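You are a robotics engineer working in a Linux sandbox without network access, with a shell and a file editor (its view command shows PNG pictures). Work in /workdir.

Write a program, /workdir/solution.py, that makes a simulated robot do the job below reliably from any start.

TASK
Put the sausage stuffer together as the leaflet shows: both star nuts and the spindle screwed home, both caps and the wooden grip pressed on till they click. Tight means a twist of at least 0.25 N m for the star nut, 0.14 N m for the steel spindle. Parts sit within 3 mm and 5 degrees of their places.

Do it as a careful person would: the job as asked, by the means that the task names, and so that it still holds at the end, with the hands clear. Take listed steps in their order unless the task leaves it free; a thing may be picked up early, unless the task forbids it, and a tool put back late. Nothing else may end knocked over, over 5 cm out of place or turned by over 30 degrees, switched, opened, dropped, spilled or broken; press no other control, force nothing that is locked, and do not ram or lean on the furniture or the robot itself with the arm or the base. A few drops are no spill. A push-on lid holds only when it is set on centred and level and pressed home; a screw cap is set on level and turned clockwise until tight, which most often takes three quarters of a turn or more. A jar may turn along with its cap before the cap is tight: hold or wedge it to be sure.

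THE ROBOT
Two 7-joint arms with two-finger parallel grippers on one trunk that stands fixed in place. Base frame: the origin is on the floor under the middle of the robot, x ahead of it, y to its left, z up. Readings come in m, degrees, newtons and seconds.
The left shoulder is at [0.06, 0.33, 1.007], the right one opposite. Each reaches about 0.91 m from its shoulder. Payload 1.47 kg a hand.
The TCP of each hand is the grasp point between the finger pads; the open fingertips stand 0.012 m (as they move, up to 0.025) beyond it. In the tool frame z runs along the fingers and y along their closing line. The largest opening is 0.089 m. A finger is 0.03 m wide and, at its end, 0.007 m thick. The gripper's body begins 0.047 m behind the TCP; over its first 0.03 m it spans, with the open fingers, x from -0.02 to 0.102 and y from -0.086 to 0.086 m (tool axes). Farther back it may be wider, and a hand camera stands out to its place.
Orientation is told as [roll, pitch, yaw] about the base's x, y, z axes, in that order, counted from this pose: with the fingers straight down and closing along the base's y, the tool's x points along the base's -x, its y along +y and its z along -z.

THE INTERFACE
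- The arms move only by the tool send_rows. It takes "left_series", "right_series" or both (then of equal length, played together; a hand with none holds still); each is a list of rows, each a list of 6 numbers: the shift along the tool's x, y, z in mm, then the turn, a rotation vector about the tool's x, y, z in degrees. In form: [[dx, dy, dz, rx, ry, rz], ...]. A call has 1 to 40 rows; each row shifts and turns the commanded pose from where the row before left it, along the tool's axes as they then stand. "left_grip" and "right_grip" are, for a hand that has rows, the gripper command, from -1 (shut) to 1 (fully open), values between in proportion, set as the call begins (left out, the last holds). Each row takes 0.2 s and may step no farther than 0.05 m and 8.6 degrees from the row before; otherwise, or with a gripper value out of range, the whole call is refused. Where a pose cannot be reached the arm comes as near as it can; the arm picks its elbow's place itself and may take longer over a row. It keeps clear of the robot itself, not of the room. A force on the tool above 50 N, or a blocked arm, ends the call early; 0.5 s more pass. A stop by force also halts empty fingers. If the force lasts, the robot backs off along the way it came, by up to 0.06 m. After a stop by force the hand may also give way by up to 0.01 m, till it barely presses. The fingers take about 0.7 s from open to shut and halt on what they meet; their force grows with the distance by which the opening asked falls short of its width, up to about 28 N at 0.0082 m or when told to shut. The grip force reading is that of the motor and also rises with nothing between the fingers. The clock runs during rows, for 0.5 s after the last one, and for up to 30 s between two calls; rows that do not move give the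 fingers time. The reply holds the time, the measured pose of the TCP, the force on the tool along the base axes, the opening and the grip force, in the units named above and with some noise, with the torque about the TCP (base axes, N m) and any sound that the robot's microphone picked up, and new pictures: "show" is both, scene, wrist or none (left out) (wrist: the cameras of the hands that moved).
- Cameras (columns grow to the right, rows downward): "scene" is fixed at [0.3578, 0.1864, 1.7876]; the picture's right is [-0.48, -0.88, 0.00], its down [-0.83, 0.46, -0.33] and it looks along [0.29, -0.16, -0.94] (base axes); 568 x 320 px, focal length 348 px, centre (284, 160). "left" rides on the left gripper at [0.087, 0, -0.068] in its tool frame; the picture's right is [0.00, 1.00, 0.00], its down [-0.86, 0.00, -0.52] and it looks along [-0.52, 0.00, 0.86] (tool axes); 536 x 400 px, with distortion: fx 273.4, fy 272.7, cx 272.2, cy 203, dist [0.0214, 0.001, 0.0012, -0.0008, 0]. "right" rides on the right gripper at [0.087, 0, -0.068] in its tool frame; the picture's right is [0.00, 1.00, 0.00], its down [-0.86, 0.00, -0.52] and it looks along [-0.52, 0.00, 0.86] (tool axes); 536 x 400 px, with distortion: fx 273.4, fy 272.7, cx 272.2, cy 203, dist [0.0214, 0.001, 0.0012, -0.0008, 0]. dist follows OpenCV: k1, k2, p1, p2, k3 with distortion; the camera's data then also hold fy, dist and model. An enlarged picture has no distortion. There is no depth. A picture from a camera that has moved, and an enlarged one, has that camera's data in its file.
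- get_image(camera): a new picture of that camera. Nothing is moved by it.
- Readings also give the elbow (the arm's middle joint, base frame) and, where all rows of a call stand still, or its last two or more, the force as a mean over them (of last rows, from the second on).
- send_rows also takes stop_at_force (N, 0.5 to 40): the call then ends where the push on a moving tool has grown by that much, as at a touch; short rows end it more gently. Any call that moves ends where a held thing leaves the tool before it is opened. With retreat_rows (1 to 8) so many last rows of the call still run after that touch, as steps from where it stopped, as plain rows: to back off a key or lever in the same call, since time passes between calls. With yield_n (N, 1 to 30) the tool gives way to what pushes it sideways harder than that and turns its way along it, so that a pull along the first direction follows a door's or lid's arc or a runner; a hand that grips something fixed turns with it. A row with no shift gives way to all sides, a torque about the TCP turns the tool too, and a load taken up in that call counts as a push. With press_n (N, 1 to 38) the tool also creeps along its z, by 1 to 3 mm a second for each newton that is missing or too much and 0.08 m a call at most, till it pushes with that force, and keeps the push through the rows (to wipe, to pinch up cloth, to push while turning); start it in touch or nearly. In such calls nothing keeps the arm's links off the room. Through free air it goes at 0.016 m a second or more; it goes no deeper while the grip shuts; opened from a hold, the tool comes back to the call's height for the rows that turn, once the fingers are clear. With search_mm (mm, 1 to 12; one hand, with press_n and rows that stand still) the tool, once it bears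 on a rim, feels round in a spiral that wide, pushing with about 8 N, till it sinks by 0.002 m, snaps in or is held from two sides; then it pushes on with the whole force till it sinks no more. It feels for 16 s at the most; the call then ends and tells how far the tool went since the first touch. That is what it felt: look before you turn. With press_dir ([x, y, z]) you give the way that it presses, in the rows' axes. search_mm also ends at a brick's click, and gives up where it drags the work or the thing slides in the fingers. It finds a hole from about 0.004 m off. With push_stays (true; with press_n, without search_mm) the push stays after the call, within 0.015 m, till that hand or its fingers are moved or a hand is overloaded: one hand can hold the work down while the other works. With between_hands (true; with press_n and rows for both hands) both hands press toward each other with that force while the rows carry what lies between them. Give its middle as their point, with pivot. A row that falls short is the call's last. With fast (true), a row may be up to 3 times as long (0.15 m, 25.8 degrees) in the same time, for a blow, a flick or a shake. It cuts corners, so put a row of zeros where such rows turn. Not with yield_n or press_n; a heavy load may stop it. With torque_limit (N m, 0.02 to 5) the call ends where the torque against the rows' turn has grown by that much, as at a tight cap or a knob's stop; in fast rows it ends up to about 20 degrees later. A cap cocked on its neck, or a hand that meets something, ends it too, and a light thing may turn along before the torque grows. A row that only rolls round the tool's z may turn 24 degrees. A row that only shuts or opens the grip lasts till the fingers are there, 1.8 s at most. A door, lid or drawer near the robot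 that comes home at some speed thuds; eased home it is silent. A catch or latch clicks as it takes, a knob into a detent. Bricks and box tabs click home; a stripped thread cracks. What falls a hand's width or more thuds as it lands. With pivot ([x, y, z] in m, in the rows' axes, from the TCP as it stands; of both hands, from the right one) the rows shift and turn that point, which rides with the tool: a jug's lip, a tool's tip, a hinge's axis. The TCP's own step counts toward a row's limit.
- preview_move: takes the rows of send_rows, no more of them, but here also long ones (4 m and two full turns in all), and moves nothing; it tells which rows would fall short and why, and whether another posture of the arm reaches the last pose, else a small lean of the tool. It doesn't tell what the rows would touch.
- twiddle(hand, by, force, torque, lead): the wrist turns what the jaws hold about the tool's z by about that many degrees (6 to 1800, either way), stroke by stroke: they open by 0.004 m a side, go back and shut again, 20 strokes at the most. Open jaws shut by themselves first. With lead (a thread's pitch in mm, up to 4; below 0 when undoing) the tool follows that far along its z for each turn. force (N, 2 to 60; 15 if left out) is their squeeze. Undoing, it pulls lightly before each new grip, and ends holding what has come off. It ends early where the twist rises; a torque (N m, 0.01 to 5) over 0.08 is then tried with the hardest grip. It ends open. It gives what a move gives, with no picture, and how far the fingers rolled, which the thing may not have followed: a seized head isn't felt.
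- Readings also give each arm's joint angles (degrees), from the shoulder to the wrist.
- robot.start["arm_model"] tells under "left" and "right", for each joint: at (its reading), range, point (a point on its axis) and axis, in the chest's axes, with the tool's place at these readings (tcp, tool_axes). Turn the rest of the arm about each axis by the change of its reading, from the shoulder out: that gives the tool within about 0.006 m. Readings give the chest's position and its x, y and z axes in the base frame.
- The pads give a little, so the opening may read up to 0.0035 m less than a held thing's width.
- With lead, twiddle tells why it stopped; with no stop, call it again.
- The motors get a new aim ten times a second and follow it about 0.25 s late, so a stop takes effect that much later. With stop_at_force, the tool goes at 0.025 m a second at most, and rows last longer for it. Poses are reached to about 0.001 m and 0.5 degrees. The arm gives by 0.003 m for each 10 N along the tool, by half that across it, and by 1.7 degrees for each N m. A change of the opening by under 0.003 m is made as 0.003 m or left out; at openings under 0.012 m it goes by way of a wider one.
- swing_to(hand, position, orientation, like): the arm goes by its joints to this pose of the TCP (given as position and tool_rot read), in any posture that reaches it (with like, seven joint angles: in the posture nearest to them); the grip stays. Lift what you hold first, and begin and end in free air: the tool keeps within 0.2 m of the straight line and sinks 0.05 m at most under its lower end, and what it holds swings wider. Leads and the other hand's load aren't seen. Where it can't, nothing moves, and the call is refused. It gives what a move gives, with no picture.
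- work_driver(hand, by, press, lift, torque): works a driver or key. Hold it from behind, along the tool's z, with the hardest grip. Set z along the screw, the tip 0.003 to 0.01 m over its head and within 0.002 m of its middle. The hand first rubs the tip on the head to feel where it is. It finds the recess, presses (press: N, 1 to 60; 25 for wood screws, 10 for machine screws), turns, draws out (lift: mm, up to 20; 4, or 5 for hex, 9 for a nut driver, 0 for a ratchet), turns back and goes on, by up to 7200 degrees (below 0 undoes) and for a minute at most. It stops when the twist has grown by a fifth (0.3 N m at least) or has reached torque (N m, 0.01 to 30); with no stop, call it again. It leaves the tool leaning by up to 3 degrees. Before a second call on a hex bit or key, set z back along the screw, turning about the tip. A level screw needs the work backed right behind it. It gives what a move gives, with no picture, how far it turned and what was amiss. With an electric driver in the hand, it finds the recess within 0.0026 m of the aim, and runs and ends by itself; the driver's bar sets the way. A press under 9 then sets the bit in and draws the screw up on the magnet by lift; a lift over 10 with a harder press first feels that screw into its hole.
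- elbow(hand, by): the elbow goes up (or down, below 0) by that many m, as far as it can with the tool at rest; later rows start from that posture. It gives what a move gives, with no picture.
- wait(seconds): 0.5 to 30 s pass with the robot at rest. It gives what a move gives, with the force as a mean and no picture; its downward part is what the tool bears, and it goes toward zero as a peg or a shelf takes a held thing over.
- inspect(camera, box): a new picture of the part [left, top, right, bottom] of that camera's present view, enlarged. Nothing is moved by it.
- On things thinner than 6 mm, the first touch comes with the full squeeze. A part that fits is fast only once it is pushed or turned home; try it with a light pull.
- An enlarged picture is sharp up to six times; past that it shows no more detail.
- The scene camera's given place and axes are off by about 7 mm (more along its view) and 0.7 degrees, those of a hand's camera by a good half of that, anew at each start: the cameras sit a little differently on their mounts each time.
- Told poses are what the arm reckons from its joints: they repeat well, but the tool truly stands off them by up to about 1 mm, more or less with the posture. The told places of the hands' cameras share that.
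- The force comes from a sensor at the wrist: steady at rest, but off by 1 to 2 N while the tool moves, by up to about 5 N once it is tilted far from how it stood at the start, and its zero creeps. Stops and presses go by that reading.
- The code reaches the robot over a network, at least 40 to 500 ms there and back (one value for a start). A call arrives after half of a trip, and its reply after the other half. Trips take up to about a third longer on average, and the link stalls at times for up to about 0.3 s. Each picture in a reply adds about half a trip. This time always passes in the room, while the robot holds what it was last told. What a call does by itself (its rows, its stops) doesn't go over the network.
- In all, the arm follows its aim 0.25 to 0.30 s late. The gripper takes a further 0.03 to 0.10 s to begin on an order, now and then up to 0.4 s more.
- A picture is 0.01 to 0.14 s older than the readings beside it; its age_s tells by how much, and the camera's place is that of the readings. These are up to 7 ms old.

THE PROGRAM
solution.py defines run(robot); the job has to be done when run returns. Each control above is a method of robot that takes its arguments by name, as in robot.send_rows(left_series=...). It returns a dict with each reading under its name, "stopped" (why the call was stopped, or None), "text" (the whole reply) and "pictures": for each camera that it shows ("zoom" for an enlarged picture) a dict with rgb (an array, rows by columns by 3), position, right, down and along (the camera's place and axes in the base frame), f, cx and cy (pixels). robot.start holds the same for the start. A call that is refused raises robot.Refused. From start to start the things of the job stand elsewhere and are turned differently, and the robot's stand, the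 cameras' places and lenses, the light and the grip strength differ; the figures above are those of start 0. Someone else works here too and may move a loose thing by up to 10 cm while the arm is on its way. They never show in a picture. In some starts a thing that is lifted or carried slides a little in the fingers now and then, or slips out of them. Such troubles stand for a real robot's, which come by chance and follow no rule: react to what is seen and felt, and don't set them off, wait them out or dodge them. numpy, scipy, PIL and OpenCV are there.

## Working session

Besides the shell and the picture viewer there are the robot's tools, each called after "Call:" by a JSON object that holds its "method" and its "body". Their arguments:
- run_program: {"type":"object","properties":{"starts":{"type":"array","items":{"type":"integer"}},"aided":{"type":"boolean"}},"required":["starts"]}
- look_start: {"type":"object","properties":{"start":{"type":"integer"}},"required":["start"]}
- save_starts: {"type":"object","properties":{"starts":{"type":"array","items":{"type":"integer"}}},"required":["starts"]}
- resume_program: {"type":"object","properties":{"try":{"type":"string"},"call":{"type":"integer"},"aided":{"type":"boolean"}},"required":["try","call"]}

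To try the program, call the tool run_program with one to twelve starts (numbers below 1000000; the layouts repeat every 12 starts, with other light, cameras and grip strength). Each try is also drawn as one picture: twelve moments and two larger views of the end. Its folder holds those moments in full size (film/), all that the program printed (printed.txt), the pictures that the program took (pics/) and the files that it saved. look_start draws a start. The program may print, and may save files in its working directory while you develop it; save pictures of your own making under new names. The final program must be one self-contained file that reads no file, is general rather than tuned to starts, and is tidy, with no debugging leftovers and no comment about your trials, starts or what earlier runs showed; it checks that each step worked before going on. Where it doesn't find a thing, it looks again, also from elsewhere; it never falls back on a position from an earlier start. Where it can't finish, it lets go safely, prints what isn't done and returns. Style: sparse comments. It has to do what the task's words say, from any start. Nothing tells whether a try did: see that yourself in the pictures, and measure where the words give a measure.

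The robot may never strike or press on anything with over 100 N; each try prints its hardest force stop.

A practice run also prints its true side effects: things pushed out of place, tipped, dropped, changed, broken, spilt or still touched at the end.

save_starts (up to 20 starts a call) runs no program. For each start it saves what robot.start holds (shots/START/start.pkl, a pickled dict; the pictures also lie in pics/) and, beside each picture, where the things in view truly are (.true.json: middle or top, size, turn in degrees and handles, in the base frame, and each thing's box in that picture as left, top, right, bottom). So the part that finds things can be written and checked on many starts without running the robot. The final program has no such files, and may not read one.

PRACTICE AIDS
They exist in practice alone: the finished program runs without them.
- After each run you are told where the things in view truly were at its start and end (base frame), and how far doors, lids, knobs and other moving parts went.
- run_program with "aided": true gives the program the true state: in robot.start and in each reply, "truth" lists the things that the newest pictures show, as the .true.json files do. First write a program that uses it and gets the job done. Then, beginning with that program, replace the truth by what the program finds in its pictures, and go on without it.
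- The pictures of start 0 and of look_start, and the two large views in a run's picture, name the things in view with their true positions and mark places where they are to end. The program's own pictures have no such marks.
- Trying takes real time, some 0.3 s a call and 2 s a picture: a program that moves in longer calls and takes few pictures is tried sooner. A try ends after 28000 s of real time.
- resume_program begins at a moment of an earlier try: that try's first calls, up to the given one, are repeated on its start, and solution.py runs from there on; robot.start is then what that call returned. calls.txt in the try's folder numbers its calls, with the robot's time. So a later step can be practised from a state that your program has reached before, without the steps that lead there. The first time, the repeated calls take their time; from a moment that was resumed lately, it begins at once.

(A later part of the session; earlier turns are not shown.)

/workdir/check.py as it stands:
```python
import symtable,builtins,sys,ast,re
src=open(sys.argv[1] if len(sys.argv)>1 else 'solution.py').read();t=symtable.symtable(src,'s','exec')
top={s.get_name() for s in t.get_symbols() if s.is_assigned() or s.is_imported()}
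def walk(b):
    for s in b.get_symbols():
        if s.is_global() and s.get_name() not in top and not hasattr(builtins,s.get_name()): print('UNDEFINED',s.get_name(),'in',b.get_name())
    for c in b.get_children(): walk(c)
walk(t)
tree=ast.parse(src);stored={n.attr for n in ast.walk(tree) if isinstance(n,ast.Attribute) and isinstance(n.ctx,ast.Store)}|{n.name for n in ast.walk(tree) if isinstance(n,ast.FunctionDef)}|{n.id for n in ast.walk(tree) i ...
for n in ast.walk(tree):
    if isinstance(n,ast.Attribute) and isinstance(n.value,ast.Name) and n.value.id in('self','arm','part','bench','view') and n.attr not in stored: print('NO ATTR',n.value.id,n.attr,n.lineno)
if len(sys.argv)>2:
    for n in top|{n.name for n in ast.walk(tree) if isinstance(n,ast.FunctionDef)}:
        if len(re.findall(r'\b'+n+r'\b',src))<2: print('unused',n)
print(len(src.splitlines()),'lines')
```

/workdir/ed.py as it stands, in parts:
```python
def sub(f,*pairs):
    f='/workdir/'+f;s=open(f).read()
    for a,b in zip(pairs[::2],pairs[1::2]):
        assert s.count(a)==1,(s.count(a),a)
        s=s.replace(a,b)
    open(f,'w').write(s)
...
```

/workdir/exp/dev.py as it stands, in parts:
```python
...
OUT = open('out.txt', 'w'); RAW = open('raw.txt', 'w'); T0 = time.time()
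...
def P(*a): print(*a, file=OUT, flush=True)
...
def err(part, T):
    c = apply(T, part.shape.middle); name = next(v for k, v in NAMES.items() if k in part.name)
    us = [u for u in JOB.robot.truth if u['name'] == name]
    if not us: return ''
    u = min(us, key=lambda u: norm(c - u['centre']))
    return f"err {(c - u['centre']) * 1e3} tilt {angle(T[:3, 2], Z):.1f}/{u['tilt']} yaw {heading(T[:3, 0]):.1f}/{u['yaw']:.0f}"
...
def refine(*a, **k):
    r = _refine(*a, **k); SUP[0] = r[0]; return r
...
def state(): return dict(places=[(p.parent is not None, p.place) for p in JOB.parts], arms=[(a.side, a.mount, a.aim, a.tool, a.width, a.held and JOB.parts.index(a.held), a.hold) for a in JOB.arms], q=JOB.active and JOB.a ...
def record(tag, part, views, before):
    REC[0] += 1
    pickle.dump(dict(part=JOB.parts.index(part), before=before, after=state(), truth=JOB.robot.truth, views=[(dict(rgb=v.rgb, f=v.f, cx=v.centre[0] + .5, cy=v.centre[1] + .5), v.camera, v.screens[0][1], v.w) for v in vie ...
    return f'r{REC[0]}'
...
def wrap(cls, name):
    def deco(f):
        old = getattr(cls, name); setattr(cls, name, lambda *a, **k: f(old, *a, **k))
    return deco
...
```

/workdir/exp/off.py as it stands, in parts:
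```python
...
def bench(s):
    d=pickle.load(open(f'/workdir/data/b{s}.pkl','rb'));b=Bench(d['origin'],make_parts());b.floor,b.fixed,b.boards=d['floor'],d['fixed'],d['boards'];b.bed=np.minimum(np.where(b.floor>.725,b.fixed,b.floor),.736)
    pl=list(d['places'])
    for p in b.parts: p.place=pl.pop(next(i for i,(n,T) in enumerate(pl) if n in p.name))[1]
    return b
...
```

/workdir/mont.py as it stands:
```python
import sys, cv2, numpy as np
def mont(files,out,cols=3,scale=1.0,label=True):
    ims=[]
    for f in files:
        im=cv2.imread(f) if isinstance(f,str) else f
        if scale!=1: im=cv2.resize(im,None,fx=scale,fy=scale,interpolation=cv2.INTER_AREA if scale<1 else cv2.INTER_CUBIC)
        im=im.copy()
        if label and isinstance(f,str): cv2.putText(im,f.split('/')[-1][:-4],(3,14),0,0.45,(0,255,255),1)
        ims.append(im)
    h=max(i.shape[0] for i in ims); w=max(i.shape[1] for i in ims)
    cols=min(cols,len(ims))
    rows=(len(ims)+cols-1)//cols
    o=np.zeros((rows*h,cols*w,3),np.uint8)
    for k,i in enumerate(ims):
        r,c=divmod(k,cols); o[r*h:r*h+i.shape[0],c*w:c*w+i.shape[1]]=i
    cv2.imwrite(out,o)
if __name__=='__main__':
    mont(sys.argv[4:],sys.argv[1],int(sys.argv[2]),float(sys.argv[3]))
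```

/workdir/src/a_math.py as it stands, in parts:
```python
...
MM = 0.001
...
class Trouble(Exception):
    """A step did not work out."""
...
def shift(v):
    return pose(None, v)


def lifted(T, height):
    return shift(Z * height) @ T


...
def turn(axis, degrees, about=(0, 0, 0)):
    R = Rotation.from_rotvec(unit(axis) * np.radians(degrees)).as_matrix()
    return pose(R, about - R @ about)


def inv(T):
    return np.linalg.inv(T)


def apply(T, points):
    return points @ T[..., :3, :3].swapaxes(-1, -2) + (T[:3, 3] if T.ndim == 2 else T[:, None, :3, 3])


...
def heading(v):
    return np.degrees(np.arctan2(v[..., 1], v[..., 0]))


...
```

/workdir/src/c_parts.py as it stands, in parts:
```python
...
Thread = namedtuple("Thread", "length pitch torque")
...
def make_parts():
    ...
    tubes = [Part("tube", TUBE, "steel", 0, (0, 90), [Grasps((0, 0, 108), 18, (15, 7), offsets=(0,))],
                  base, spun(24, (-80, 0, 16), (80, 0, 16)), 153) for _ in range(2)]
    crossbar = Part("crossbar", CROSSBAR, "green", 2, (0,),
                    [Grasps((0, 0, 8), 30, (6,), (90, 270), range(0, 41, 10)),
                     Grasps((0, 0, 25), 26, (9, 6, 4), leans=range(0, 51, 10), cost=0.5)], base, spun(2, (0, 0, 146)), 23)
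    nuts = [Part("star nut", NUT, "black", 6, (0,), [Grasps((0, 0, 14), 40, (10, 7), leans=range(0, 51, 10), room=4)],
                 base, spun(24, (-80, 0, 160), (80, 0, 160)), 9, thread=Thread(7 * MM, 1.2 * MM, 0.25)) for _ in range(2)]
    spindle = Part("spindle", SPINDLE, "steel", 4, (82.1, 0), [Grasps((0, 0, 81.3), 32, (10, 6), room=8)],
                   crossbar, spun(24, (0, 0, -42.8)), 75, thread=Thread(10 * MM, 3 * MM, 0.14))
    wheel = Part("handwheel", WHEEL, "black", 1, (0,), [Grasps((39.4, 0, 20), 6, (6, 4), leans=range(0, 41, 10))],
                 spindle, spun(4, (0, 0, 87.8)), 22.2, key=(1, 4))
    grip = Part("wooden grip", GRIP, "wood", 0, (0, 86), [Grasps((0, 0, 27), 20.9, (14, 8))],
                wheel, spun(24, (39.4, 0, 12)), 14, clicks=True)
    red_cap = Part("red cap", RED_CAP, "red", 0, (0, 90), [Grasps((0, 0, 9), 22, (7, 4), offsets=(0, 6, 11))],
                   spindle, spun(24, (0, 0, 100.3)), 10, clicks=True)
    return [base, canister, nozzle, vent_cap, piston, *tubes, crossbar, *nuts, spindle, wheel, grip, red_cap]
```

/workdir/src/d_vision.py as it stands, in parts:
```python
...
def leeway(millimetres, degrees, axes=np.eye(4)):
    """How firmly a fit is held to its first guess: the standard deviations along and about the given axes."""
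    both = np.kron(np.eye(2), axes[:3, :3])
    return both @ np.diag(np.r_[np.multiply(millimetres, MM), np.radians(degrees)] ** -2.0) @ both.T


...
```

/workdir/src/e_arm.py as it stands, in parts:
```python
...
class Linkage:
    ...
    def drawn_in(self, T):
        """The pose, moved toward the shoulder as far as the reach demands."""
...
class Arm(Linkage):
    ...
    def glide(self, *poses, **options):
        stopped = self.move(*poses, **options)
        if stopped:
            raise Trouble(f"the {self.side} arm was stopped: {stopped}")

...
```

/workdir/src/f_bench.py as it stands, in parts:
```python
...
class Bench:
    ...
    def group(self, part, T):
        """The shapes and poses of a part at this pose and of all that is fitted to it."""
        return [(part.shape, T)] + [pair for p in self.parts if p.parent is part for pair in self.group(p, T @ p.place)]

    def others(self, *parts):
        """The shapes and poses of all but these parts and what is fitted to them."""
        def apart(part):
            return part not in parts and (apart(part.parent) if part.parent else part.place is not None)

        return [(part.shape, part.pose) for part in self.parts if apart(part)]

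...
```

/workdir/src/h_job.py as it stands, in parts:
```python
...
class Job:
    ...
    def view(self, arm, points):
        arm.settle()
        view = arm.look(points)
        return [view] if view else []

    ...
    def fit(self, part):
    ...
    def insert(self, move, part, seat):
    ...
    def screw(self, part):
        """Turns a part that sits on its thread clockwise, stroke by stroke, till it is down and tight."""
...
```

```bash
cd /workdir && cat src/h_job.py; cat build.py ed.py lg.sh
```

```text
# ---------------------------------------------------------------- the job

HIGH = 1.10
POKES = [(0, 0, 0)] * 2 + [(*reach * level(140 * k)[:2], (0, 3, -3)[k % 3]) for k, reach in enumerate(np.linspace(1.2, 3, 12))]


def find_bench(view):
    """The frame of the two blue boards, x away from the robot, or None if the scene view shows too little of them."""
    places = raised(lattice(np.arange(-20, 220), np.arange(-220, 220)) * 0.005, BOARD_TOP)
    blue = (view.lookup(view.likeness("blue"), places) > 0.3) & view.shows(places) & (norm(places[:, :2]) > 0.4)
    blue = np.uint8(blue).reshape(-1, 440)
    for operation, radius in ((cv2.MORPH_OPEN, 1), (cv2.MORPH_CLOSE, 5), (cv2.MORPH_OPEN, 5)):
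        blue = cv2.morphologyEx(blue, operation, disc(radius))
    if blue.sum() < 500:
        return None
    corners = raised(cv2.boxPoints(cv2.minAreaRect(np.float32(places[blue.ravel() > 0, :2]))), 0)
    side, middle = max(corners[1:3] - corners[:2], key=norm), corners.mean(0)
    return frame(Z, side * np.sign(np.cross(middle, side)[2]), middle) if 0.7 < norm(side) < 1.1 else None


def at_height(T, height):
    return lifted(T, height - T[2, 3])


class Job:
    def __init__(self, robot):
        self.robot, self.parts = robot, make_parts()
        self.arms = [Arm(robot, "right"), Arm(robot, "left")]
        self.bench = Bench(np.eye(4), self.parts)
        self.active = None
        self.surveys = 0

    # ------------------------------------------------------------ moving about

    def use(self, arm):
        if self.active not in (None, arm):
            self.travel(self.active, self.active.rest)
        self.active = arm

    def travel(self, arm, goal):
        planner = Planner(self.bench, arm.held)
        load = [hand_points(*[round(arm.width / MM)] * 2)]
        load += [apply(T, thinned(shape.cloud, 500)) for shape, T in self.bench.group(arm.held, arm.hold)] if arm.held else []
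        path = planner.route(arm, goal, np.concatenate(load))
        if path is None:
            height = HIGH + (arm.held.shape.radius if arm.held else 0)
            arm.glide(*(arm.drawn_in(T) for T in steps([arm.aim, at_height(arm.aim, height)], 0.02)))
            if arm.swing(arm.drawn_in(at_height(goal, height))):
                path = planner.route(arm, goal, np.concatenate(load))
        if path is None:
            raise Trouble(f"the {arm.side} arm found no way")
        arm.glide(*path)

    # ------------------------------------------------------------ looking

    def begin(self):
        for arm in self.arms:
            arm.glide(arm.drawn_in(at_height(arm.aim, HIGH)))
        for arm in sorted(self.arms, key=lambda arm: -arm.tool[1, 3] * arm.shoulder[1]):
            self.travel(arm, arm.rest)
        picture = self.robot.get_image(camera="scene")["pictures"]["scene"]
        origin = find_bench(View(picture, camera_of(picture)))
        self.bench = Bench(origin, self.parts)
        distances = [norm((arm.shoulder - origin[:3, 3])[:2]) for arm in self.arms]
        self.arms = [arm for arm, distance in zip(self.arms, distances) if distance <= max(0.8, min(distances))]

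    def vantage(self, arm, spot, roll):
        """A tool pose from which the hand's camera looks down on the spot."""
        ways = lattice(np.arange(0, 360, 20), [1, 10, 20, 30, 40], [0, 180])
        looks = level(ways[:, 0]) * np.tan(np.radians(ways[:, 1:2])) - Z
        poses = [frame(look, level(heading(self.bench.origin[:3, 0]) + roll + flip), spot - 0.43 * look) @ inv(MOUNT)
                 for look, flip in zip(looks, ways[:, 2])]
        return poses[np.argmin(arm.solve(np.array(poses))[0] + (ways[:, 1] / 20) ** 2)]

    def panoramas(self):
        self.surveys += 1
        sign, views = (-1) ** self.surveys, []
        stations = zip([0.02, -0.04, 0.09, -0.04, 0.09, 0.0][::sign], np.linspace(-0.4, 0.4, 6), [20, -20, 0, 20, 0, -20])
        for arm, share in zip(self.arms, np.array_split(list(stations), len(self.arms))):
            self.use(arm)
            shots = []
            for x, y, roll in share:
                self.travel(arm, self.vantage(arm, apply(self.bench.origin, np.array([x, y, TABLE])), roll * sign))
                arm.jaws(OPEN)
                shots.append(arm.panorama())
            if arm.mount is MOUNT:
                arm.calibrate([picture for picture, _ in shots])
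            views += [arm.view_of(*shot) for shot in shots]
        return views

    def survey(self):
        """Finds every loose part afresh, from other vantages if one stays hidden."""
        for _ in range(3):
            missing = self.bench.update(self.panoramas())
            if not missing:
                return
        raise Trouble("not found: " + ", ".join(missing))

    def view(self, arm, points):
        arm.settle()
        view = arm.look(points)
        return [view] if view else []

    def approach(self, arm, part, goal):
        """Comes to hover over a tool pose given in a part's frame, and measures the part from two sides on the way."""
        views = []
        for lift, aside in ((0.04, 0.045), (0, 0)):
            T = lifted(part.pose @ goal, lift)
            self.travel(arm, T @ shift(Y * aside * np.sign(T[:3, 1] @ (arm.aim - T)[:3, 3])))
            near = part.shape.cloud[norm((part.shape.cloud - goal[:3, 3])[:, :2]) < (1 if aside else 0.06)]
            views += self.view(arm, apply(part.pose, near if len(near) else part.shape.cloud))
            self.measure(part, views)

    def measure(self, part, views):
        """Corrects the pose of a part from close views."""
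        screens, T = self.bench.others(part, self.active.held), part.pose
        span = np.arange(-6, 6.1, 1) * MM
        starts = T, scan([(part.shape, T)], lattice(span, span, [0]), views, screens + self.bench.group(part, T)[1:])[1] @ T
        if part.parent:
            screens += self.bench.group(part, T)[1:]
            fits = [refine([(part.shape, T)], views, leeway([1, 1, 0.3], [0.05, 0.05, 3]), screens) for T in starts]
            fits = [(support, motion @ T) for (support, motion), T in zip(fits, starts)]
        else:
            fits = [self.bench.rested(part, T, views, screens) for T in starts]
        support, T = max(fits, key=lambda fit: fit[0])
        if support < 0.25:
            raise Trouble(f"the {part.name} is not where it was")
        part.place = inv(part.parent.pose) @ T if part.parent else T

    def measure_hold(self, arm):
        """Corrects where the part sits between the fingers."""
        part, T = arm.held, arm.tool @ arm.hold
        views = self.view(arm, apply(T, part.shape.cloud))
        views[0].screens.pop()
        T = arm.tool @ arm.hold
        support, motion = refine(self.bench.group(part, T), views, leeway([1, 0.3, 1], [0.7, 3, 1.5], arm.tool), sway=0.0005)
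        arm.hold = inv(arm.tool) @ motion @ T

    # ------------------------------------------------------------ handling

    def straddle(self, part, move):
        """Brings the open fingers down round a part."""
        arm, grasps = move.arm, move.grasps
        self.use(arm)
        arm.jaws(grasps.opening * MM)
        planner = Planner(self.bench)
        clear = planner.sunk(planner.layers[-1], apply(part.pose @ move.grasp, hand_points(grasps.width, grasps.opening)))
        self.approach(arm, part, inv(part.pose) @ lifted(part.pose @ move.grasp, clear))
        goal = part.pose @ move.grasp
        arm.glide(lifted(goal, clear))
        arm.glide(goal, length=3 * MM, stop_at_force=8)

    def pick(self, part, move):
        arm, grasps = move.arm, move.grasps
        self.straddle(part, move)
        arm.jaws(0)
        arm.settle()
        if not -4.5 < arm.width / MM - grasps.width < 2:
            raise Trouble(f"the {part.name} was not gripped")
        arm.held, arm.hold = part, inv(move.grasp)
        arm.glide(lifted(arm.aim, 0.025), length=6 * MM)
        self.measure_hold(arm)

    def release(self, arm, grasps):
        arm.jaws(grasps.opening * MM)
        arm.held = None

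    def rise(self, arm):
        planner = Planner(self.bench)
        clear = planner.sunk(planner.layers[-1], apply(arm.aim, hand_points(0, round(arm.width / MM))))
        arm.glide(*(arm.drawn_in(T) for T in steps([arm.aim, lifted(arm.aim, max(clear, 0) + 0.01)], 0.01)))

    def set_down(self, move, T):
        arm, part = move.arm, move.arm.held
        self.travel(arm, lifted(T, 0.015) @ inv(arm.hold))
        self.measure_hold(arm)
        arm.glide(lifted(T, 4 * MM) @ inv(arm.hold))
        arm.move(lifted(arm.aim, -8 * MM), length=MM, stop_at_force=3)
        part.place = T
        self.release(arm, move.grasps)
        self.rise(arm)

    def free_seats(self, part):
        taken = [other.place[:3, 3] for other in self.parts if other.name == part.name and other.parent]
        return np.array([seat for seat in part.seats if all(norm(seat[:3, 3] - spot) > 0.02 for spot in taken)])

    def fit(self, part):
        seats = self.free_seats(part)
        extra = 3.0 * (np.arange(len(seats)) > 0) if part.name == "piston" else 0.0
        for _ in range(3):
            planner = Planner(self.bench, part)

            def onward(source):
                return planner.choose(self.arms, part, source, part.host.pose @ seats, part.entry, extra,
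                                      60 if part.thread else 0)

            move = onward(part.pose)
            if move.cost < 7:
                break
            cost, stopover, T = planner.relay(self.arms, part, lambda source: onward(source).cost)
            if cost + 2 >= move.cost:
                break
            self.pick(part, stopover)
            self.set_down(stopover, T)
        if move.arm is None:
            raise Trouble(f"no grip reaches the {part.name}")
        self.pick(part, move)
        self.offer(move.arm, part, seats[move.index])
        self.insert(move, part, seats[move.index])

    def offer(self, arm, part, seat):
        """Brings the held part just above the mouth of its seat, as the hand's camera sees both."""
        host = part.host
        self.approach(arm, host, lifted(seat, part.entry + 0.015) @ inv(arm.hold))
        self.measure_hold(arm)
        arm.glide(lifted(host.pose @ seat, part.entry + 5 * MM) @ inv(arm.hold))

    def lower(self, arm, T, short):
        """Sinks the held part toward a pose, poking about till it is at most `short` above it."""
        for x, y, spin in POKES:
            goal = shift(mm(x, y, 0)) @ turn(Z, spin, T[:3, 3]) @ T @ inv(arm.hold)
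            if x or y:
                arm.glide(at_height(goal, arm.tool[2, 3] + 3 * MM))
            arm.move(lifted(goal, short - 6 * MM), length=2 * MM, stop_at_force=4, yield_n=2)
            if arm.tool[2, 3] - goal[2, 3] < short:
                return
        raise Trouble(f"the {arm.held.name} did not go in")

    def press(self, arm, tare, deepest):
        """Pushes straight down, harder and harder and giving way to the sides, till a click is heard."""
        start = arm.aim
        arm.sounds.clear()
        for _ in range(25):
            push = arm.force - tare
            if arm.heard("snap", "click") or push[2] > 30 or arm.tool[2, 3] < deepest:
                break
            arm.run([shift(mm(*0.4 * push[:2], -2)) @ arm.aim])
        arm.glide(at_height(start, arm.tool[2, 3]), length=5 * MM)
        return arm.heard("snap", "click")

    def holds_fast(self, arm):
        """Tries the gripped part with a light pull."""
        start, was = arm.aim, arm.tool[2, 3]
        arm.glide(at_height(start, was + 3.5 * MM))
        fast = arm.tool[2, 3] - was < 1.5 * MM
        arm.glide(at_height(start, was))
        return fast

    def insert(self, move, part, seat):
        arm, T = move.arm, part.host.pose @ seat
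        tare = arm.force
        self.lower(arm, T, 2.5 * MM + (part.thread.length if part.thread else 3 * MM * part.clicks))
        if part.clicks:
            self.press(arm, tare, (T @ inv(arm.hold))[2, 3] - 3 * MM)
            self.holds_fast(arm)
        if part.thread:
            start = lifted(arm.aim, -1.5 * MM)
            arm.run([turn(Z, -spin, T[:3, 3]) @ start for spin in range(0, 61, 6)], torque_limit=0.3)
            self.holds_fast(arm)
            seat = lifted(seat, part.thread.length) @ turn(Z, -60)
        part.parent, part.place = part.host, seat
        self.release(arm, move.grasps)
        self.rise(arm)
        if part.thread:
            self.screw(part)

    def screw(self, part):
        """Turns a part that sits on its thread clockwise, stroke by stroke, till it is down and tight."""
        _, pitch, torque = part.thread
        short = part.place[2, 3] - part.seats[0][2, 3]
        planner = Planner(self.bench, part)
        moves = {stroke: planner.choose(self.arms, part, part.pose, lifted(part.pose, -short)[None], short, stroke=stroke)
                 for stroke in (60, 120, 180, 240)}
        stroke, move = min(moves.items(), key=lambda item: item[1].cost + 240 / item[0])
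        arm = move.arm
        self.straddle(part, move)
        axis, start, stops = part.pose[:3, 3], lifted(arm.aim, -short), 0
        for _ in range(int(1.5 * short / pitch * 360 / stroke) + 8):
            arm.jaws(0)
            push = arm.force
            near = short < 2 * MM
            spins = np.linspace(0, stroke, stroke // (4 if near else 8) + 1)
            drops = np.minimum(pitch * spins / 360, short) + MM
            path = [turn(Z, -spin, axis) @ lifted(start, short - drop) for spin, drop in zip(spins, drops)]
            stopped = arm.run(path, torque_limit=1.4 * torque)
            spin = (heading(start[:3, 1]) - heading(arm.tool[:3, 1]) + 20) % 360 - 20
            push = push + arm.force
            arm.jaws(move.grasps.opening * MM)
            short = max(short - pitch * spin / 360, 0)
            stops = stops + 1 if stopped else 0
            if stops == 2:
                break
            drift = (push - 2 * arm.force) * mm(0.1, 0.1, 0) * (not stopped)
            axis, start = axis + drift, shift(drift) @ start
            arm.run([turn(Z, -back, axis) @ lifted(start, short) for back in np.linspace(spin, 0, int(abs(spin) / 16) + 2)],
                    fast=True)
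        part.place = at_height(part.place, part.seats[0][2, 3])
        self.rise(arm)

    def assemble(self):
        self.begin()
        self.survey()
        for part in self.parts[1:]:
            if not part.parent:
                self.fit(part)


def run(robot):
    Job(robot).assemble()
"""build.py [final] [until=NAME] [resume=RUN:CALL] [trial=FILE]"""
import sys,glob,os
o=dict((a.split('=')+[1])[:2] for a in sys.argv[1:])
s=''.join(open(f).read().strip('\n')+'\n\n\n' for f in sorted(glob.glob('/workdir/src/*.py'))).rstrip()+'\n'
if 'final' not in o:
    r=o.get('resume') and glob.glob('/workdir/runs/%s*/**/ck%s.pkl'%tuple(o['resume'].split(':')),recursive=True)[0]
    s+=f"\nUNTIL={o.get('until')!r};RESUME={r!r};JOB=None\n"+open('/workdir/exp/dev.py').read()+(open(o['trial']).read() if 'trial' in o else '')
open('/workdir/solution.py','w').write(s);os.system('python3 /workdir/check.py /workdir/solution.py | grep -v "UNDEFINED trial\|UNDEFINED prepare"')
def sub(f,*pairs):
    f='/workdir/'+f;s=open(f).read()
    for a,b in zip(pairs[::2],pairs[1::2]):
        assert s.count(a)==1,(s.count(a),a)
        s=s.replace(a,b)
    open(f,'w').write(s)
def method(f,text):
    """replaces (or appends before marker) the def with the same name"""
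    import re
    f='/workdir/'+f;s=open(f).read();text=text.strip('\n')+'\n';ind,name=re.match(r'( *)def (\w+)',text).groups()
    m=re.search(r'^%sdef %s\(.*?\n(?=\n+ {0,%d}\S|\n*\Z)'%(ind,name,len(ind)),s,re.S|re.M);assert m,name
    open(f,'w').write(s[:m.start()]+text+s[m.end():])
#!/bin/bash
# lg.sh [run-prefix] : out.txt (without see/hold lines unless V=1) and contact calls
for d in $(ls -d /workdir/runs/${1:-$(ls /workdir/runs | tail -1 | cut -c1-3)}*); do echo "## $(basename $d)"
if [ -n "$V" ]; then cat $d/out.txt; else grep -v '^  see\|^  hold' $d/out.txt; fi
[ -n "$R" ] && grep "$R" $d/raw.txt | sed "s/send_rows //; s/'//g; s/stop_at_force/saf/; s/ (left hand)//; s/ (right hand)//" | cut -c1-330
done; true
```

```bash
cd /workdir && cat exp/dev.py exp/off.py exp/t9.py exp/t10.py exp/tr4.py
```

```text
# ---- development harness (not part of the final program)
import pickle, time, traceback
np.set_printoptions(precision=1, suppress=True, linewidth=220, legacy='1.25')
OUT = open('out.txt', 'w'); RAW = open('raw.txt', 'w'); T0 = time.time()
NAMES = dict(base='stuffer base', canister='filled canister', piston='white piston', crossbar='green crossbar', handwheel='black handwheel', nozzle='white nozzle', nut='star nut', tube='spacer tube', spindle='steel spindle', red='red wheel cap', vent='yellow vent cap', grip='wooden grip')
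def P(*a): print(*a, file=OUT, flush=True)
class Spy:
    def __init__(s, r, n=0): s.r, s.n, s.start, s.Refused, s.truth, s.last = r, n, r.start, r.Refused, [], None
    def __getattr__(s, k):
        def f(**kw):
            s.n += 1
            rep = getattr(s.r, k)(**kw); s.last = rep
            if rep.get('truth'): s.truth = rep['truth']
            if k not in ('inspect', 'get_image'):
                a = JOB.active.side if JOB.active else 'left'
                o = {q.replace(a + '_', ''): (len(v) if 'series' in q else np.round(v, 2).tolist() if not isinstance(v, (str, bool)) else v) for q, v in kw.items()}
                print(s.n, k, o, f"t{rep['clock']:.0f}", np.array(rep[a + '_position']) * 1e3, 'F', np.array(rep[a + '_force']), 'Mz', rep[a + '_torque'][2], 'w', round(rep[a + '_gripper_width'] * 1e3, 1), 'g', rep[a + '_grasp_force'], (rep['stopped'] or '').split(';')[0].replace('stopped in ', '').replace('the force on the tool changed by as much as was asked', 'TOUCH'), {q: v for q, v in rep.items() if not q.startswith(('left', 'right', 'chest', 'stopped')) and q not in ('clock', 'stopped', 'text', 'pictures', 'truth')} or '', file=RAW, flush=True)
            return rep
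        return f
def err(part, T):
    c = apply(T, part.shape.middle); name = next(v for k, v in NAMES.items() if k in part.name)
    us = [u for u in JOB.robot.truth if u['name'] == name]
    if not us: return ''
    u = min(us, key=lambda u: norm(c - u['centre']))
    return f"err {(c - u['centre']) * 1e3} tilt {angle(T[:3, 2], Z):.1f}/{u['tilt']} yaw {heading(T[:3, 0]):.1f}/{u['yaw']:.0f}"
SUP = [0]; _refine = refine
def refine(*a, **k):
    r = _refine(*a, **k); SUP[0] = r[0]; return r
REC = [0]
def state(): return dict(places=[(p.parent is not None, p.place) for p in JOB.parts], arms=[(a.side, a.mount, a.aim, a.tool, a.width, a.held and JOB.parts.index(a.held), a.hold) for a in JOB.arms], q=JOB.active and JOB.active.q, active=JOB.active and JOB.active.side, surveys=JOB.surveys, n=JOB.robot.n)
def record(tag, part, views, before):
    REC[0] += 1
    pickle.dump(dict(part=JOB.parts.index(part), before=before, after=state(), truth=JOB.robot.truth, views=[(dict(rgb=v.rgb, f=v.f, cx=v.centre[0] + .5, cy=v.centre[1] + .5), v.camera, v.screens[0][1], v.w) for v in views]), open(f'r{REC[0]:03d}_{tag}.pkl', 'wb'))
    return f'r{REC[0]}'
def checkpoint(name, **more):
    b = JOB.bench
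    pickle.dump(dict(state(), bench={k: v for k, v in vars(b).items() if k not in ('parts', 'places')}, **more), open(f'ck{JOB.robot.n}.pkl', 'wb')); P(f'== ck {JOB.robot.n} {name} [{time.time() - T0:.0f}s]')
def wrap(cls, name):
    def deco(f):
        old = getattr(cls, name); setattr(cls, name, lambda *a, **k: f(old, *a, **k))
    return deco
LASTV = []
@wrap(Arm, 'view_of')
def _(old, a, *x):
    v = old(a, *x); v.w = a.width; LASTV[:] = [v]; return v
@wrap(Arm, 'calibrate')
def _(old, a, *x):
    r = old(a, *x); d = inv(MOUNT) @ a.mount; P('mount', a.side, d[:3, 3] * 1e3, rotvec(d) * 1e3, f'{SUP[0]:.2f}'); return r
@wrap(Bench, 'update')
def _(old, b, views):
    s = state(); r = old(b, views); P('survey', record('survey', JOB.parts[0], views, s), 'missing', r); return r
@wrap(Job, 'measure')
def _(old, j, part, views, *x, **k):
    s, T = state(), part.pose
    try: return old(j, part, views, *x, **k)
    finally: P('  see', part.name, record('see', part, views, s), f'{SUP[0]:.2f}', (part.pose - T)[:3, 3] * 1e3, err(part, part.pose))
@wrap(Job, 'measure_hold')
def _(old, j, arm, *x, **k):
    s, H, part = state(), arm.hold, arm.held
    try: return old(j, arm, *x, **k)
    finally: P('  hold', record('hold', part, LASTV, s), f'{SUP[0]:.2f} w{arm.width * 1e3:.1f}', (apply(arm.hold, part.shape.middle) - apply(H, part.shape.middle)) * 1e3, np.degrees(rotvec(arm.hold @ inv(H))), err(part, arm.tool @ arm.hold))
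@wrap(Job, 'pick')
def _(old, j, part, m):
    P(' pick', part.name, m.arm.side, f'cost {m.cost:.1f} tilt {angle((part.pose @ m.grasp)[:3, 2], -Z):.0f} call {j.robot.n}'); return old(j, part, m)
@wrap(Job, 'insert')
def _(old, j, m, part, seat):
    checkpoint('insert ' + part.name, insert=(part.grasps.index(m.grasps), m.grasp, seat)); return old(j, m, part, seat)
@wrap(Job, 'lower')
def _(old, j, arm, T, *x):
    n = j.robot.n
    try: return old(j, arm, T, *x)
    finally: P(' lower calls', n, j.robot.n - n, 'off', (arm.tool @ arm.hold - T)[:3, 3] * 1e3)
for _n in ('press', 'holds_fast', 'screw'):
    @wrap(Job, _n)
    def _(old, j, *x, _n=_n):
        n = j.robot.n; r = old(j, *x); P(' ' + _n, 'calls', n, j.robot.n - n, r); return r
@wrap(Job, 'fit')
def _(old, j, part):
    checkpoint('fit ' + part.name)
    if part.name == UNTIL: raise SystemError('until')
    return old(j, part)
def run(robot):
    global JOB
    JOB = None; spy = Spy(robot); JOB = j = Job(spy)
    try:
        if RESUME:
            d = pickle.load(open(RESUME, 'rb')); spy.n = d['n']; j.bench = Bench(d['bench']['origin'], j.parts); vars(j.bench).update(d['bench']); j.surveys = d['surveys']
            for p, (fitted, T) in zip(j.parts, d['places']): p.parent, p.place = p.host if fitted else None, T
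            j.arms = [a for a in j.arms if a.side in [x[0] for x in d['arms']]]
            for a, (side, a.mount, a.aim, was, _, held, a.hold) in zip(j.arms, d['arms']):
                a.aim = a.tool @ inv(was) @ a.aim
                a.held = held and j.parts[held]
                if side == d['active']: j.active = a
            if 'prepare' in globals(): prepare(j)
            m = d.get('insert') and Move(0, j.active, j.active.held.grasps[d['insert'][0]], d['insert'][1], 0)
            if 'trial' in globals(): return trial(j, m, d.get('insert') and d['insert'][2])
            if m: j.insert(m, j.active.held, d['insert'][2])
            j.begin = lambda: None
            real = j.survey; j.survey = lambda: setattr(j, 'survey', real)
        j.assemble()
    except Exception as e:
        P(repr(e), ' < '.join(f'{f.name}:{f.lineno}' for f in traceback.extract_tb(e.__traceback__)[::-1] if f.name != '_')); checkpoint('crash')
    P(f'end call {spy.n} [{time.time() - T0:.0f}s]')
import pickle,json,glob,sys,time,os
for f in sorted(glob.glob('/workdir/src/*.py')): exec(compile(open(f).read(),f,'exec'))
sys.path.insert(0,'/workdir')
from mont import mont
np.set_printoptions(precision=2,suppress=True,linewidth=200)
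def truth(s):
    out={}
    for f in sorted(glob.glob(f'/workdir/shots/{s%12}/pics/*.true.json')):
        for t in json.load(open(f))['things']:
            l=out.setdefault(t['name'],[])
            if all(t['centre']!=u['centre'] for u in l): l.append(t)
    return out
def mkview(e,mount): return View(e['pic'],e['T']@mount,[(finger_shape(round(e['w']/MM/.4)*.4),e['T'])])
def calib(es):
    vs=[View(e['pic'],MOUNT) for e in es]
    g=lattice(np.arange(-15,15.1,1.5),np.arange(-15,15.1,1.5),np.arange(-28,28.1,2))@MOUNT[:3,:3].T*MM
    sc,T1=scan([(FINGER_EDGES,np.eye(4))],g,vs)
    sup,m=refine([(FINGER_EDGES,T1)],vs,leeway([10]*3,[1]*3),reaches=(1.5,1.5,1,1,.6,.6,.4,.4),sway=1e-5)
    return inv(m@T1)@MOUNT,sc,sup
NAMES=dict(base='stuffer base',canister='filled canister',piston='white piston',crossbar='green crossbar',handwheel='black handwheel',nozzle='white nozzle',nut='star nut',tube='spacer tube',spindle='steel spindle',red='red wheel cap',vent='yellow vent cap',grip='wooden grip')
def tname(p): return next(v for k,v in NAMES.items() if k in p.name)
def origin(s): return turn(Z,{3:45,11:45,5:-45}.get(s%12,0))+np.pad(np.array({3:[.4595,.4735],11:[.4595,.4735],5:[.5795,-.3535],0:[.66,.06]}.get(s%12,[.66,.11]))[:,None],((0,2),(3,0)))
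def load(s):
    log=pickle.load(open(f'/workdir/data/s{s}.pkl','rb'));f=f'/workdir/data/m{s}.pkl'
    if not os.path.exists(f):
        pickle.dump({a:calib([e for e in log if e['tag']=='pan' and e['arm']==a])[0] for a in {e['arm'] for e in log if 'arm' in e}},open(f,'wb'))
    m=pickle.load(open(f,'rb'))
    return [mkview(e,m[e['arm']]) for e in log if e['tag']=='pan'],log
def draw(v,group,im=None,col=(0,255,0),screens=()):
    if im is None: im=v.rgb[:,:,::-1].copy()
    for x,y in v.pixels(v.edges(group,screens)[0]): cv2.circle(im,(int(x*8),int(y*8)),5,col,-1,cv2.LINE_AA,3)
    return im
def bench(s):
    d=pickle.load(open(f'/workdir/data/b{s}.pkl','rb'));b=Bench(d['origin'],make_parts());b.floor,b.fixed,b.boards=d['floor'],d['fixed'],d['boards'];b.bed=np.minimum(np.where(b.floor>.725,b.fixed,b.floor),.736)
    pl=list(d['places'])
    for p in b.parts: p.place=pl.pop(next(i for i,(n,T) in enumerate(pl) if n in p.name))[1]
    return b
def crop(v,group,r=70,k=3,screens=()):
    c=v.pixels(apply(group[0][1],group[0][0].middle));M=np.c_[k*np.eye(2),k*(r-c)];im=cv2.warpAffine(v.rgb[:,:,::-1],M,(2*r*k,2*r*k),flags=cv2.INTER_CUBIC)
    for x,y in (v.pixels(v.edges(group,screens,200)[0])-c+r)*k: cv2.circle(im,(int(x*8),int(y*8)),5,(0,255,0),-1,cv2.LINE_AA,3)
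    return im

def fake_arms(s):
    class R: start=pickle.load(open(f'/workdir/shots/{s}/start.pkl','rb'))
    return [Arm(R,'left'),Arm(R,'right')]
def rec(run,n):
    """recorded measurement: bench (state before), part, views, record"""
    f=glob.glob(f'/workdir/runs/{run}*/r{n:03d}_*.pkl')[0] if isinstance(n,int) else n
    d=pickle.load(open(f,'rb'));cks=glob.glob(os.path.dirname(f)+'/ck*.pkl');s=int(os.path.dirname(f).split('start')[1])
    parts=PARTS;ck=pickle.load(open(cks[0],'rb'))['bench'] if cks else dict(origin=origin(s))
    b=Bench(ck['origin'],parts);vars(b).update(ck)
    for p,(fitted,T) in zip(parts,d['before']['places']): p.parent,p.place=p.host if fitted else None,T
    a=[x for x in d['before']['arms'] if x[0]==d['before']['active']][0];d['held']=a[5] and parts[a[5]];d['hold']=a[6]
    vs=[View(pic,cam,[(finger_shape(round(w/MM/.4)*.4),T)]+(b.group(d['held'],T@a[6]) if a[5] and 'hold' not in f else [])) for pic,cam,T,w in d['views']]
    return b,parts[d['part']],vs,d
PARTS=make_parts()
exec(open('/workdir/exp/off.py').read())
for s in map(int,sys.argv[1:]):
    b=bench(s);arms=[a for a in fake_arms(s) if norm((a.shoulder-b.origin[:3,3])[:2])<.8];txt=f'{s}:';t=time.time()
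    def D(p,m,T): return f"{m.arm.side[0]} {m.cost:.1f} t{angle((p.pose@m.grasp)[:3,2],-Z):.0f}/{angle((T@m.grasp)[:3,2],-Z):.0f}" if m.arm else 'NONE'
    for p in b.parts[1:]:
        pl=Planner(b,p);seats=np.array([S for S in p.seats if not any(o.parent is p.host and o.name==p.name and gap(o.place,S)[0]<.01 for o in b.parts)]);tg=p.host.pose@seats
        ex=4.0*(np.arange(len(seats))>0) if p.name=='piston' else 0
        f=lambda src: pl.choose(arms,p,src,tg,p.entry,ex,60 if 'nut' in p.name else 0)
        m=f(p.pose);txt+=f" {p.name[:4]} {D(p,m,tg[m.index or 0])}"
        if m.cost>5:
            c,m1,T=pl.relay(arms,p,lambda src:f(src).cost)
            if m1.arm:
                txt+=f" [relay {c:.1f} {D(p,m1,T)}";p.place=T;m=f(T);txt+=f" -> {D(p,m,tg[m.index or 0])}]"
        txt+=';';p.parent,p.place=p.host,seats[m.index or 0]
    print(txt,f'{time.time()-t:.0f}s',flush=True)
exec(open('/workdir/exp/off.py').read())
def find_bench(views):
    """The frame of the two blue boards (x away from the robot) and their joint length, from scene views."""
    places = raised(lattice(np.arange(-0.1, 1.1, 0.005), np.arange(-1.1, 1.1, 0.005)), BOARD_TOP)
    blue = np.any([(view.lookup(view.likeness("blue"), places) > 0.3) & view.shows(places) for view in views], 0)
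    blue = np.uint8(blue & (norm(places[:, :2]) > 0.4)).reshape(-1, 440)
    blue = cv2.morphologyEx(cv2.morphologyEx(blue, cv2.MORPH_OPEN, disc(1)), cv2.MORPH_CLOSE, disc(5))
    points = places[cv2.morphologyEx(blue, cv2.MORPH_OPEN, disc(5)).ravel() > 0, :2]
    if len(points) < 500:
        return None, 0.0
    corners = raised(cv2.boxPoints(cv2.minAreaRect(np.float32(points))), 0)
    side = max(corners[1:3] - corners[:2], key=norm)
    return frame(Z, side * np.sign(np.cross(corners.mean(0), side)[2]), corners.mean(0)), norm(side)
for s in range(12):
    st=pickle.load(open(f'shots/{s}/start.pkl','rb'))['pictures']['scene'];log=pickle.load(open(f'data/s{s}.pkl','rb'));pk=log[0]['pic']
    o=[]
    for ps in ([pk],[st,pk]):
        T,L=find_bench([View(p,camera_of(p)) for p in ps]);d=inv(origin(s))@T;o.append(f'{d[:2,3]*1e3} {heading(d[:3,0]):.1f} L {L:.2f}')
    print(s,*o,sep=' | ')
def prepare(j):
    old=j.fit;j.fit=lambda p:None if p.name=='star nut' else old(p)
```

```bash
cd /workdir && ls runs/022*/ runs/022*/film | head -60; cat runs/022*/out.txt | tail -40; cat mont.py check.py; ls v pics
```

```text
runs/022_start4/:
calls.txt
ck402.pkl
ck464.pkl
ck487.pkl
ck513.pkl
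film
film.png
out.txt
pics
printed.txt
r001_see.pkl
r002_see.pkl
r003_see.pkl
r004_see.pkl
r005_hold.pkl
r006_see.pkl
r007_see.pkl
r008_hold.pkl
raw.txt
solution.py

runs/022_start4/film:
00_768s.png
01_809s.png
02_809s.png
03_854s.png
04_854s.png
05_905s.png
06_905s.png
07_955s.png
08_955s.png
09_1009s.png
10_1009s.png
11_1047s.png
== ck 402 insert spindle [0s]
 lower calls 402 1 off [1.9 0.  6.2]
 holds_fast calls 404 2 True
  see spindle r1 0.39 [ 1.  -0.2  0.1] err [ 0.6 -0.6  0. ] tilt 0.0/0 yaw 32.7/123
  see spindle r2 0.44 [-0.1  0.1  0.2] err [ 0.5 -0.5  0.2] tilt 0.0/0 yaw 33.0/123
 screw calls 408 56 None
== ck 464 fit handwheel [200s]
 pick handwheel left cost 0.0 tilt 0 call 464
  see handwheel r3 0.58 [ 1.  -0.  -0.1] err [ 0.   0.1 -0.1] tilt 0.0/0 yaw 91.9/92
  see handwheel r4 0.59 [-0.  0. -0.] err [-0.   0.1 -0.1] tilt 0.0/0 yaw 91.9/92
  hold r5 0.66 w5.7 [-0.8  0.1  0.1] [-0.1 -0.2 -0.2] err [-0.  -0.1 -0.6] tilt 0.4/0 yaw 91.9/92
  see spindle r6 0.29 [-0.5 -0.8 -0. ] err [ 0.1 -1.3 -0.1] tilt 0.0/0 yaw 32.8/-178
  see spindle r7 0.29 [-0.  0. -0.] err [ 0.  -1.2 -0.1] tilt 0.0/0 yaw 33.1/-178
  hold r8 0.65 w5.7 [-0.  -0.   0.1] [ 0.2 -0.1  0.1] err [-0.4  0.2 -0.2] tilt 0.2/0 yaw 122.8/123
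== ck 487 insert handwheel [225s]
 lower calls 487 26 off [ 0.1  2.8 12. ]
Trouble('the handwheel did not go in') lower:1377 < <lambda>:1502 < insert:1402 < <lambda>:1502 < fit:1359 < <lambda>:1502 < <lambda>:1567 < assemble:1455 < run:1562
== ck 513 crash [259s]
end call 513 [259s]
import sys, cv2, numpy as np
def mont(files,out,cols=3,scale=1.0,label=True):
    ims=[]
    for f in files:
        im=cv2.imread(f) if isinstance(f,str) else f
        if scale!=1: im=cv2.resize(im,None,fx=scale,fy=scale,interpolation=cv2.INTER_AREA if scale<1 else cv2.INTER_CUBIC)
        im=im.copy()
        if label and isinstance(f,str): cv2.putText(im,f.split('/')[-1][:-4],(3,14),0,0.45,(0,255,255),1)
        ims.append(im)
    h=max(i.shape[0] for i in ims); w=max(i.shape[1] for i in ims)
    cols=min(cols,len(ims))
    rows=(len(ims)+cols-1)//cols
    o=np.zeros((rows*h,cols*w,3),np.uint8)
    for k,i in enumerate(ims):
        r,c=divmod(k,cols); o[r*h:r*h+i.shape[0],c*w:c*w+i.shape[1]]=i
    cv2.imwrite(out,o)
if __name__=='__main__':
    mont(sys.argv[4:],sys.argv[1],int(sys.argv[2]),float(sys.argv[3]))
import symtable,builtins,sys,ast,re
src=open(sys.argv[1] if len(sys.argv)>1 else 'solution.py').read();t=symtable.symtable(src,'s','exec')
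top={s.get_name() for s in t.get_symbols() if s.is_assigned() or s.is_imported()}
def walk(b):
    for s in b.get_symbols():
        if s.is_global() and s.get_name() not in top and not hasattr(builtins,s.get_name()): print('UNDEFINED',s.get_name(),'in',b.get_name())
    for c in b.get_children(): walk(c)
walk(t)
tree=ast.parse(src);stored={n.attr for n in ast.walk(tree) if isinstance(n,ast.Attribute) and isinstance(n.ctx,ast.Store)}|{n.name for n in ast.walk(tree) if isinstance(n,ast.FunctionDef)}|{n.id for n in ast.walk(tree) if isinstance(n,ast.Name) and isinstance(n.ctx,ast.Store)}
for n in ast.walk(tree):
    if isinstance(n,ast.Attribute) and isinstance(n.value,ast.Name) and n.value.id in('self','arm','part','bench','view') and n.attr not in stored: print('NO ATTR',n.value.id,n.attr,n.lineno)
if len(sys.argv)>2:
    for n in top|{n.name for n in ast.walk(tree) if isinstance(n,ast.FunctionDef)}:
        if len(re.findall(r'\b'+n+r'\b',src))<2: print('unused',n)
print(len(src.splitlines()),'lines')
pics:

v:
a.png
b.png
c.png
h0.png
h11.png
h2.png
h3.png
h4.png
h5.png
h7.png
h8.png
scenes.png
```

View /workdir/start0/pics/000_scene.png

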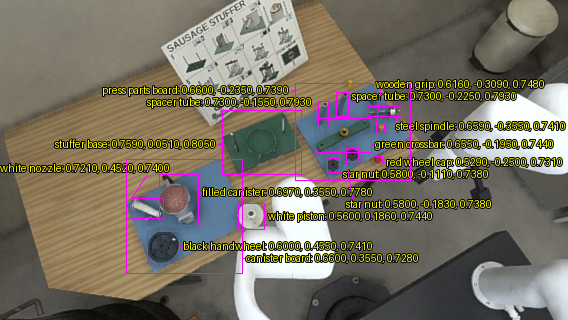

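```bash
cd /workdir && cat > /tmp/e.py <<'EOF'
import sys; sys.path.insert(0,'/workdir')
from ed import *
sub('src/c_parts.py','Thread(10 * MM, 3 * MM, 0.14)','Thread(10 * MM, 1.75 * MM, 0.14)')
sub('src/h_job.py','''    def measure_hold(self, arm):''','''    def height_over_seat(self, arm, part):
        """Looks at a part that was just let go of: how far it stands over its seat, and how it is turned."""
        T = part.pose
        views = self.view(arm, apply(T, part.shape.cloud))
        arm.glide(arm.drawn_in(lifted(arm.aim, 0.02) @ shift(0.03 * X)))
        views += self.view(arm, apply(T, part.shape.cloud))
        screens = self.bench.others(part)
        starts = [lifted(T, height * MM) for height in range(-4, 13, 4)]
        for yaws in ([0], range(0, 90, 10))[:2 if part.thread and part.folds else 1]:
            fits = []
            for start in (start @ turn(Z, yaw) for start in starts for yaw in yaws):
                support, motion = refine(self.bench.group(part, start), views, leeway([0.7, 0.7, 3], [0.05, 0.05, 10]), screens,
                                         (2, 2, 1.2, 1.2, 0.7, 0.7, 0.5, 0.5))
                fits.append((support, motion @ start))
                print(part.name, f'{support:.2f}', (motion @ start - part.pose)[:3, 3] * 1e3, f'{heading((motion @ start)[:3, 0]):.1f}', file=OUT)
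            support, T = max(fits, key=lambda fit: fit[0])
            starts = [T]
        if support < 0.25:
            raise Trouble(f"the {part.name} is not at its seat")
        part.place = inv(part.parent.pose) @ T
        return part.place[2, 3] - part.seats[0][2, 3]

    def measure_hold(self, arm):''',
'''        if part.thread:
            self.screw(part)
''','''        self.height_over_seat(arm, part)
        if part.thread:
            self.screw(part)
''')
sub('exp/dev.py','''@wrap(Job, 'pick')''','''@wrap(Job, 'height_over_seat')
def _(old, j, arm, part, *x, **k):
    s, r = state(), None
    try: r = old(j, arm, part, *x, **k); return r
    finally: P(' over', part.name, record('over', part, ALLV[-2:], s), r and f'{r * 1e3:.1f}', err(part, part.pose))
@wrap(Job, 'pick')''',"LASTV = []","LASTV = []; ALLV = []","LASTV[:] = [v];","LASTV[:] = [v]; ALLV[:] = ALLV[-3:] + [v];")
EOF
python3 /tmp/e.py && cat > exp/tr5.py <<'EOF'
def prepare(j):
    old=j.fit;j.fit=lambda p:None if p.name=='star nut' else old(p)
    j.height_over_seat(j.active,j.parts[10])
EOF
python3 build.py resume=022:464 trial=exp/tr5.py; grep -c . runs/022*/calls.txt; sed -n '1,3p;462,466p' runs/022*/calls.txt | cut -c1-150
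```

```text
1596 lines
513
1 1.6 s send_rows
2 2.6 s send_rows
3 3.6 s send_rows
462 977.5 s send_rows
463 978.6 s send_rows
464 980.5 s send_rows
465 982.5 s send_rows
466 989.6 s send_rows/workdir/build.py:8: SyntaxWarning: invalid escape sequence '\|'
  open('/workdir/solution.py','w').write(s);os.system('python3 /workdir/check.py /workdir/solution.py | grep -v "UNDEFINED trial\|UNDEFINED prepare"')
```

Call:
{"method": "resume_program", "body": {"try": "022_start4", "call": 464, "aided": true}}

```text
start 4: the program ran to its end; ended at 1012 s after 20 calls; force stops 0; side effects: none; picture: runs/023_start4/film.png
truly, at the start (base frame, m): stuffer base middle [0.659, 0.084, 0.805], turned 164.0 degrees; filled canister middle [0.697, 0.405, 0.778], turned -90.0 degrees; white nozzle middle [0.72, 0.51, 0.745], turned -90.0 degrees; white piston middle [0.555, 0.307, 0.746], turned 51.0 degrees; green crossbar middle [0.655, -0.145, 0.744], turned -90.0 degrees; spacer tube middle [0.73, -0.105, 0.793], turned -90.0 degrees; spacer tube middle [0.73, -0.175, 0.793], turned -90.0 degrees; black handwheel middle [0.565, 0.498, 0.741], turned 92.0 degrees; star nut middle [0.553, -0.069, 0.738], turned 55.0 degrees; star nut middle [0.58, -0.133, 0.738], turned -90.0 degrees; yellow vent cap middle [0.655, -0.28, 0.741], turned 102.0 degrees; steel spindle middle [0.555, -0.32, 0.738], turned 67.0 degrees; red wheel cap middle [0.58, -0.198, 0.737], turned -90.0 degrees; wooden grip middle [0.552, -0.242, 0.748], turned -39.0 degrees; press parts board middle [0.66, -0.185, 0.739], turned -90.0 degrees; canister board middle [0.66, 0.405, 0.728], turned -90.0 degrees
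truly, at the end (base frame, m): stuffer base middle [0.659, 0.084, 0.805], turned 164.0 degrees; filled canister middle [0.655, 0.071, 0.786], turned 163.0 degrees; white nozzle middle [0.684, 0.172, 0.763], turned 163.0 degrees; white piston middle [0.659, 0.083, 0.824], turned 176.0 degrees; green crossbar middle [0.659, 0.084, 0.882], turned -16.0 degrees; spacer tube middle [0.582, 0.106, 0.801], turned -39.0 degrees; black handwheel middle [0.618, 0.283, 0.741], turned 92.0 degrees; star nut middle [0.553, -0.069, 0.738], turned 55.0 degrees; star nut middle [0.582, 0.106, 0.89], turned -81.0 degrees; steel spindle middle [0.659, 0.084, 0.878], turned -178.0 degrees; red wheel cap middle [0.58, -0.198, 0.737], turned -90.0 degrees; wooden grip middle [0.552, -0.242, 0.748], turned -39.0 degrees; canister board middle [0.66, 0.405, 0.728], turned -90.0 degrees
```

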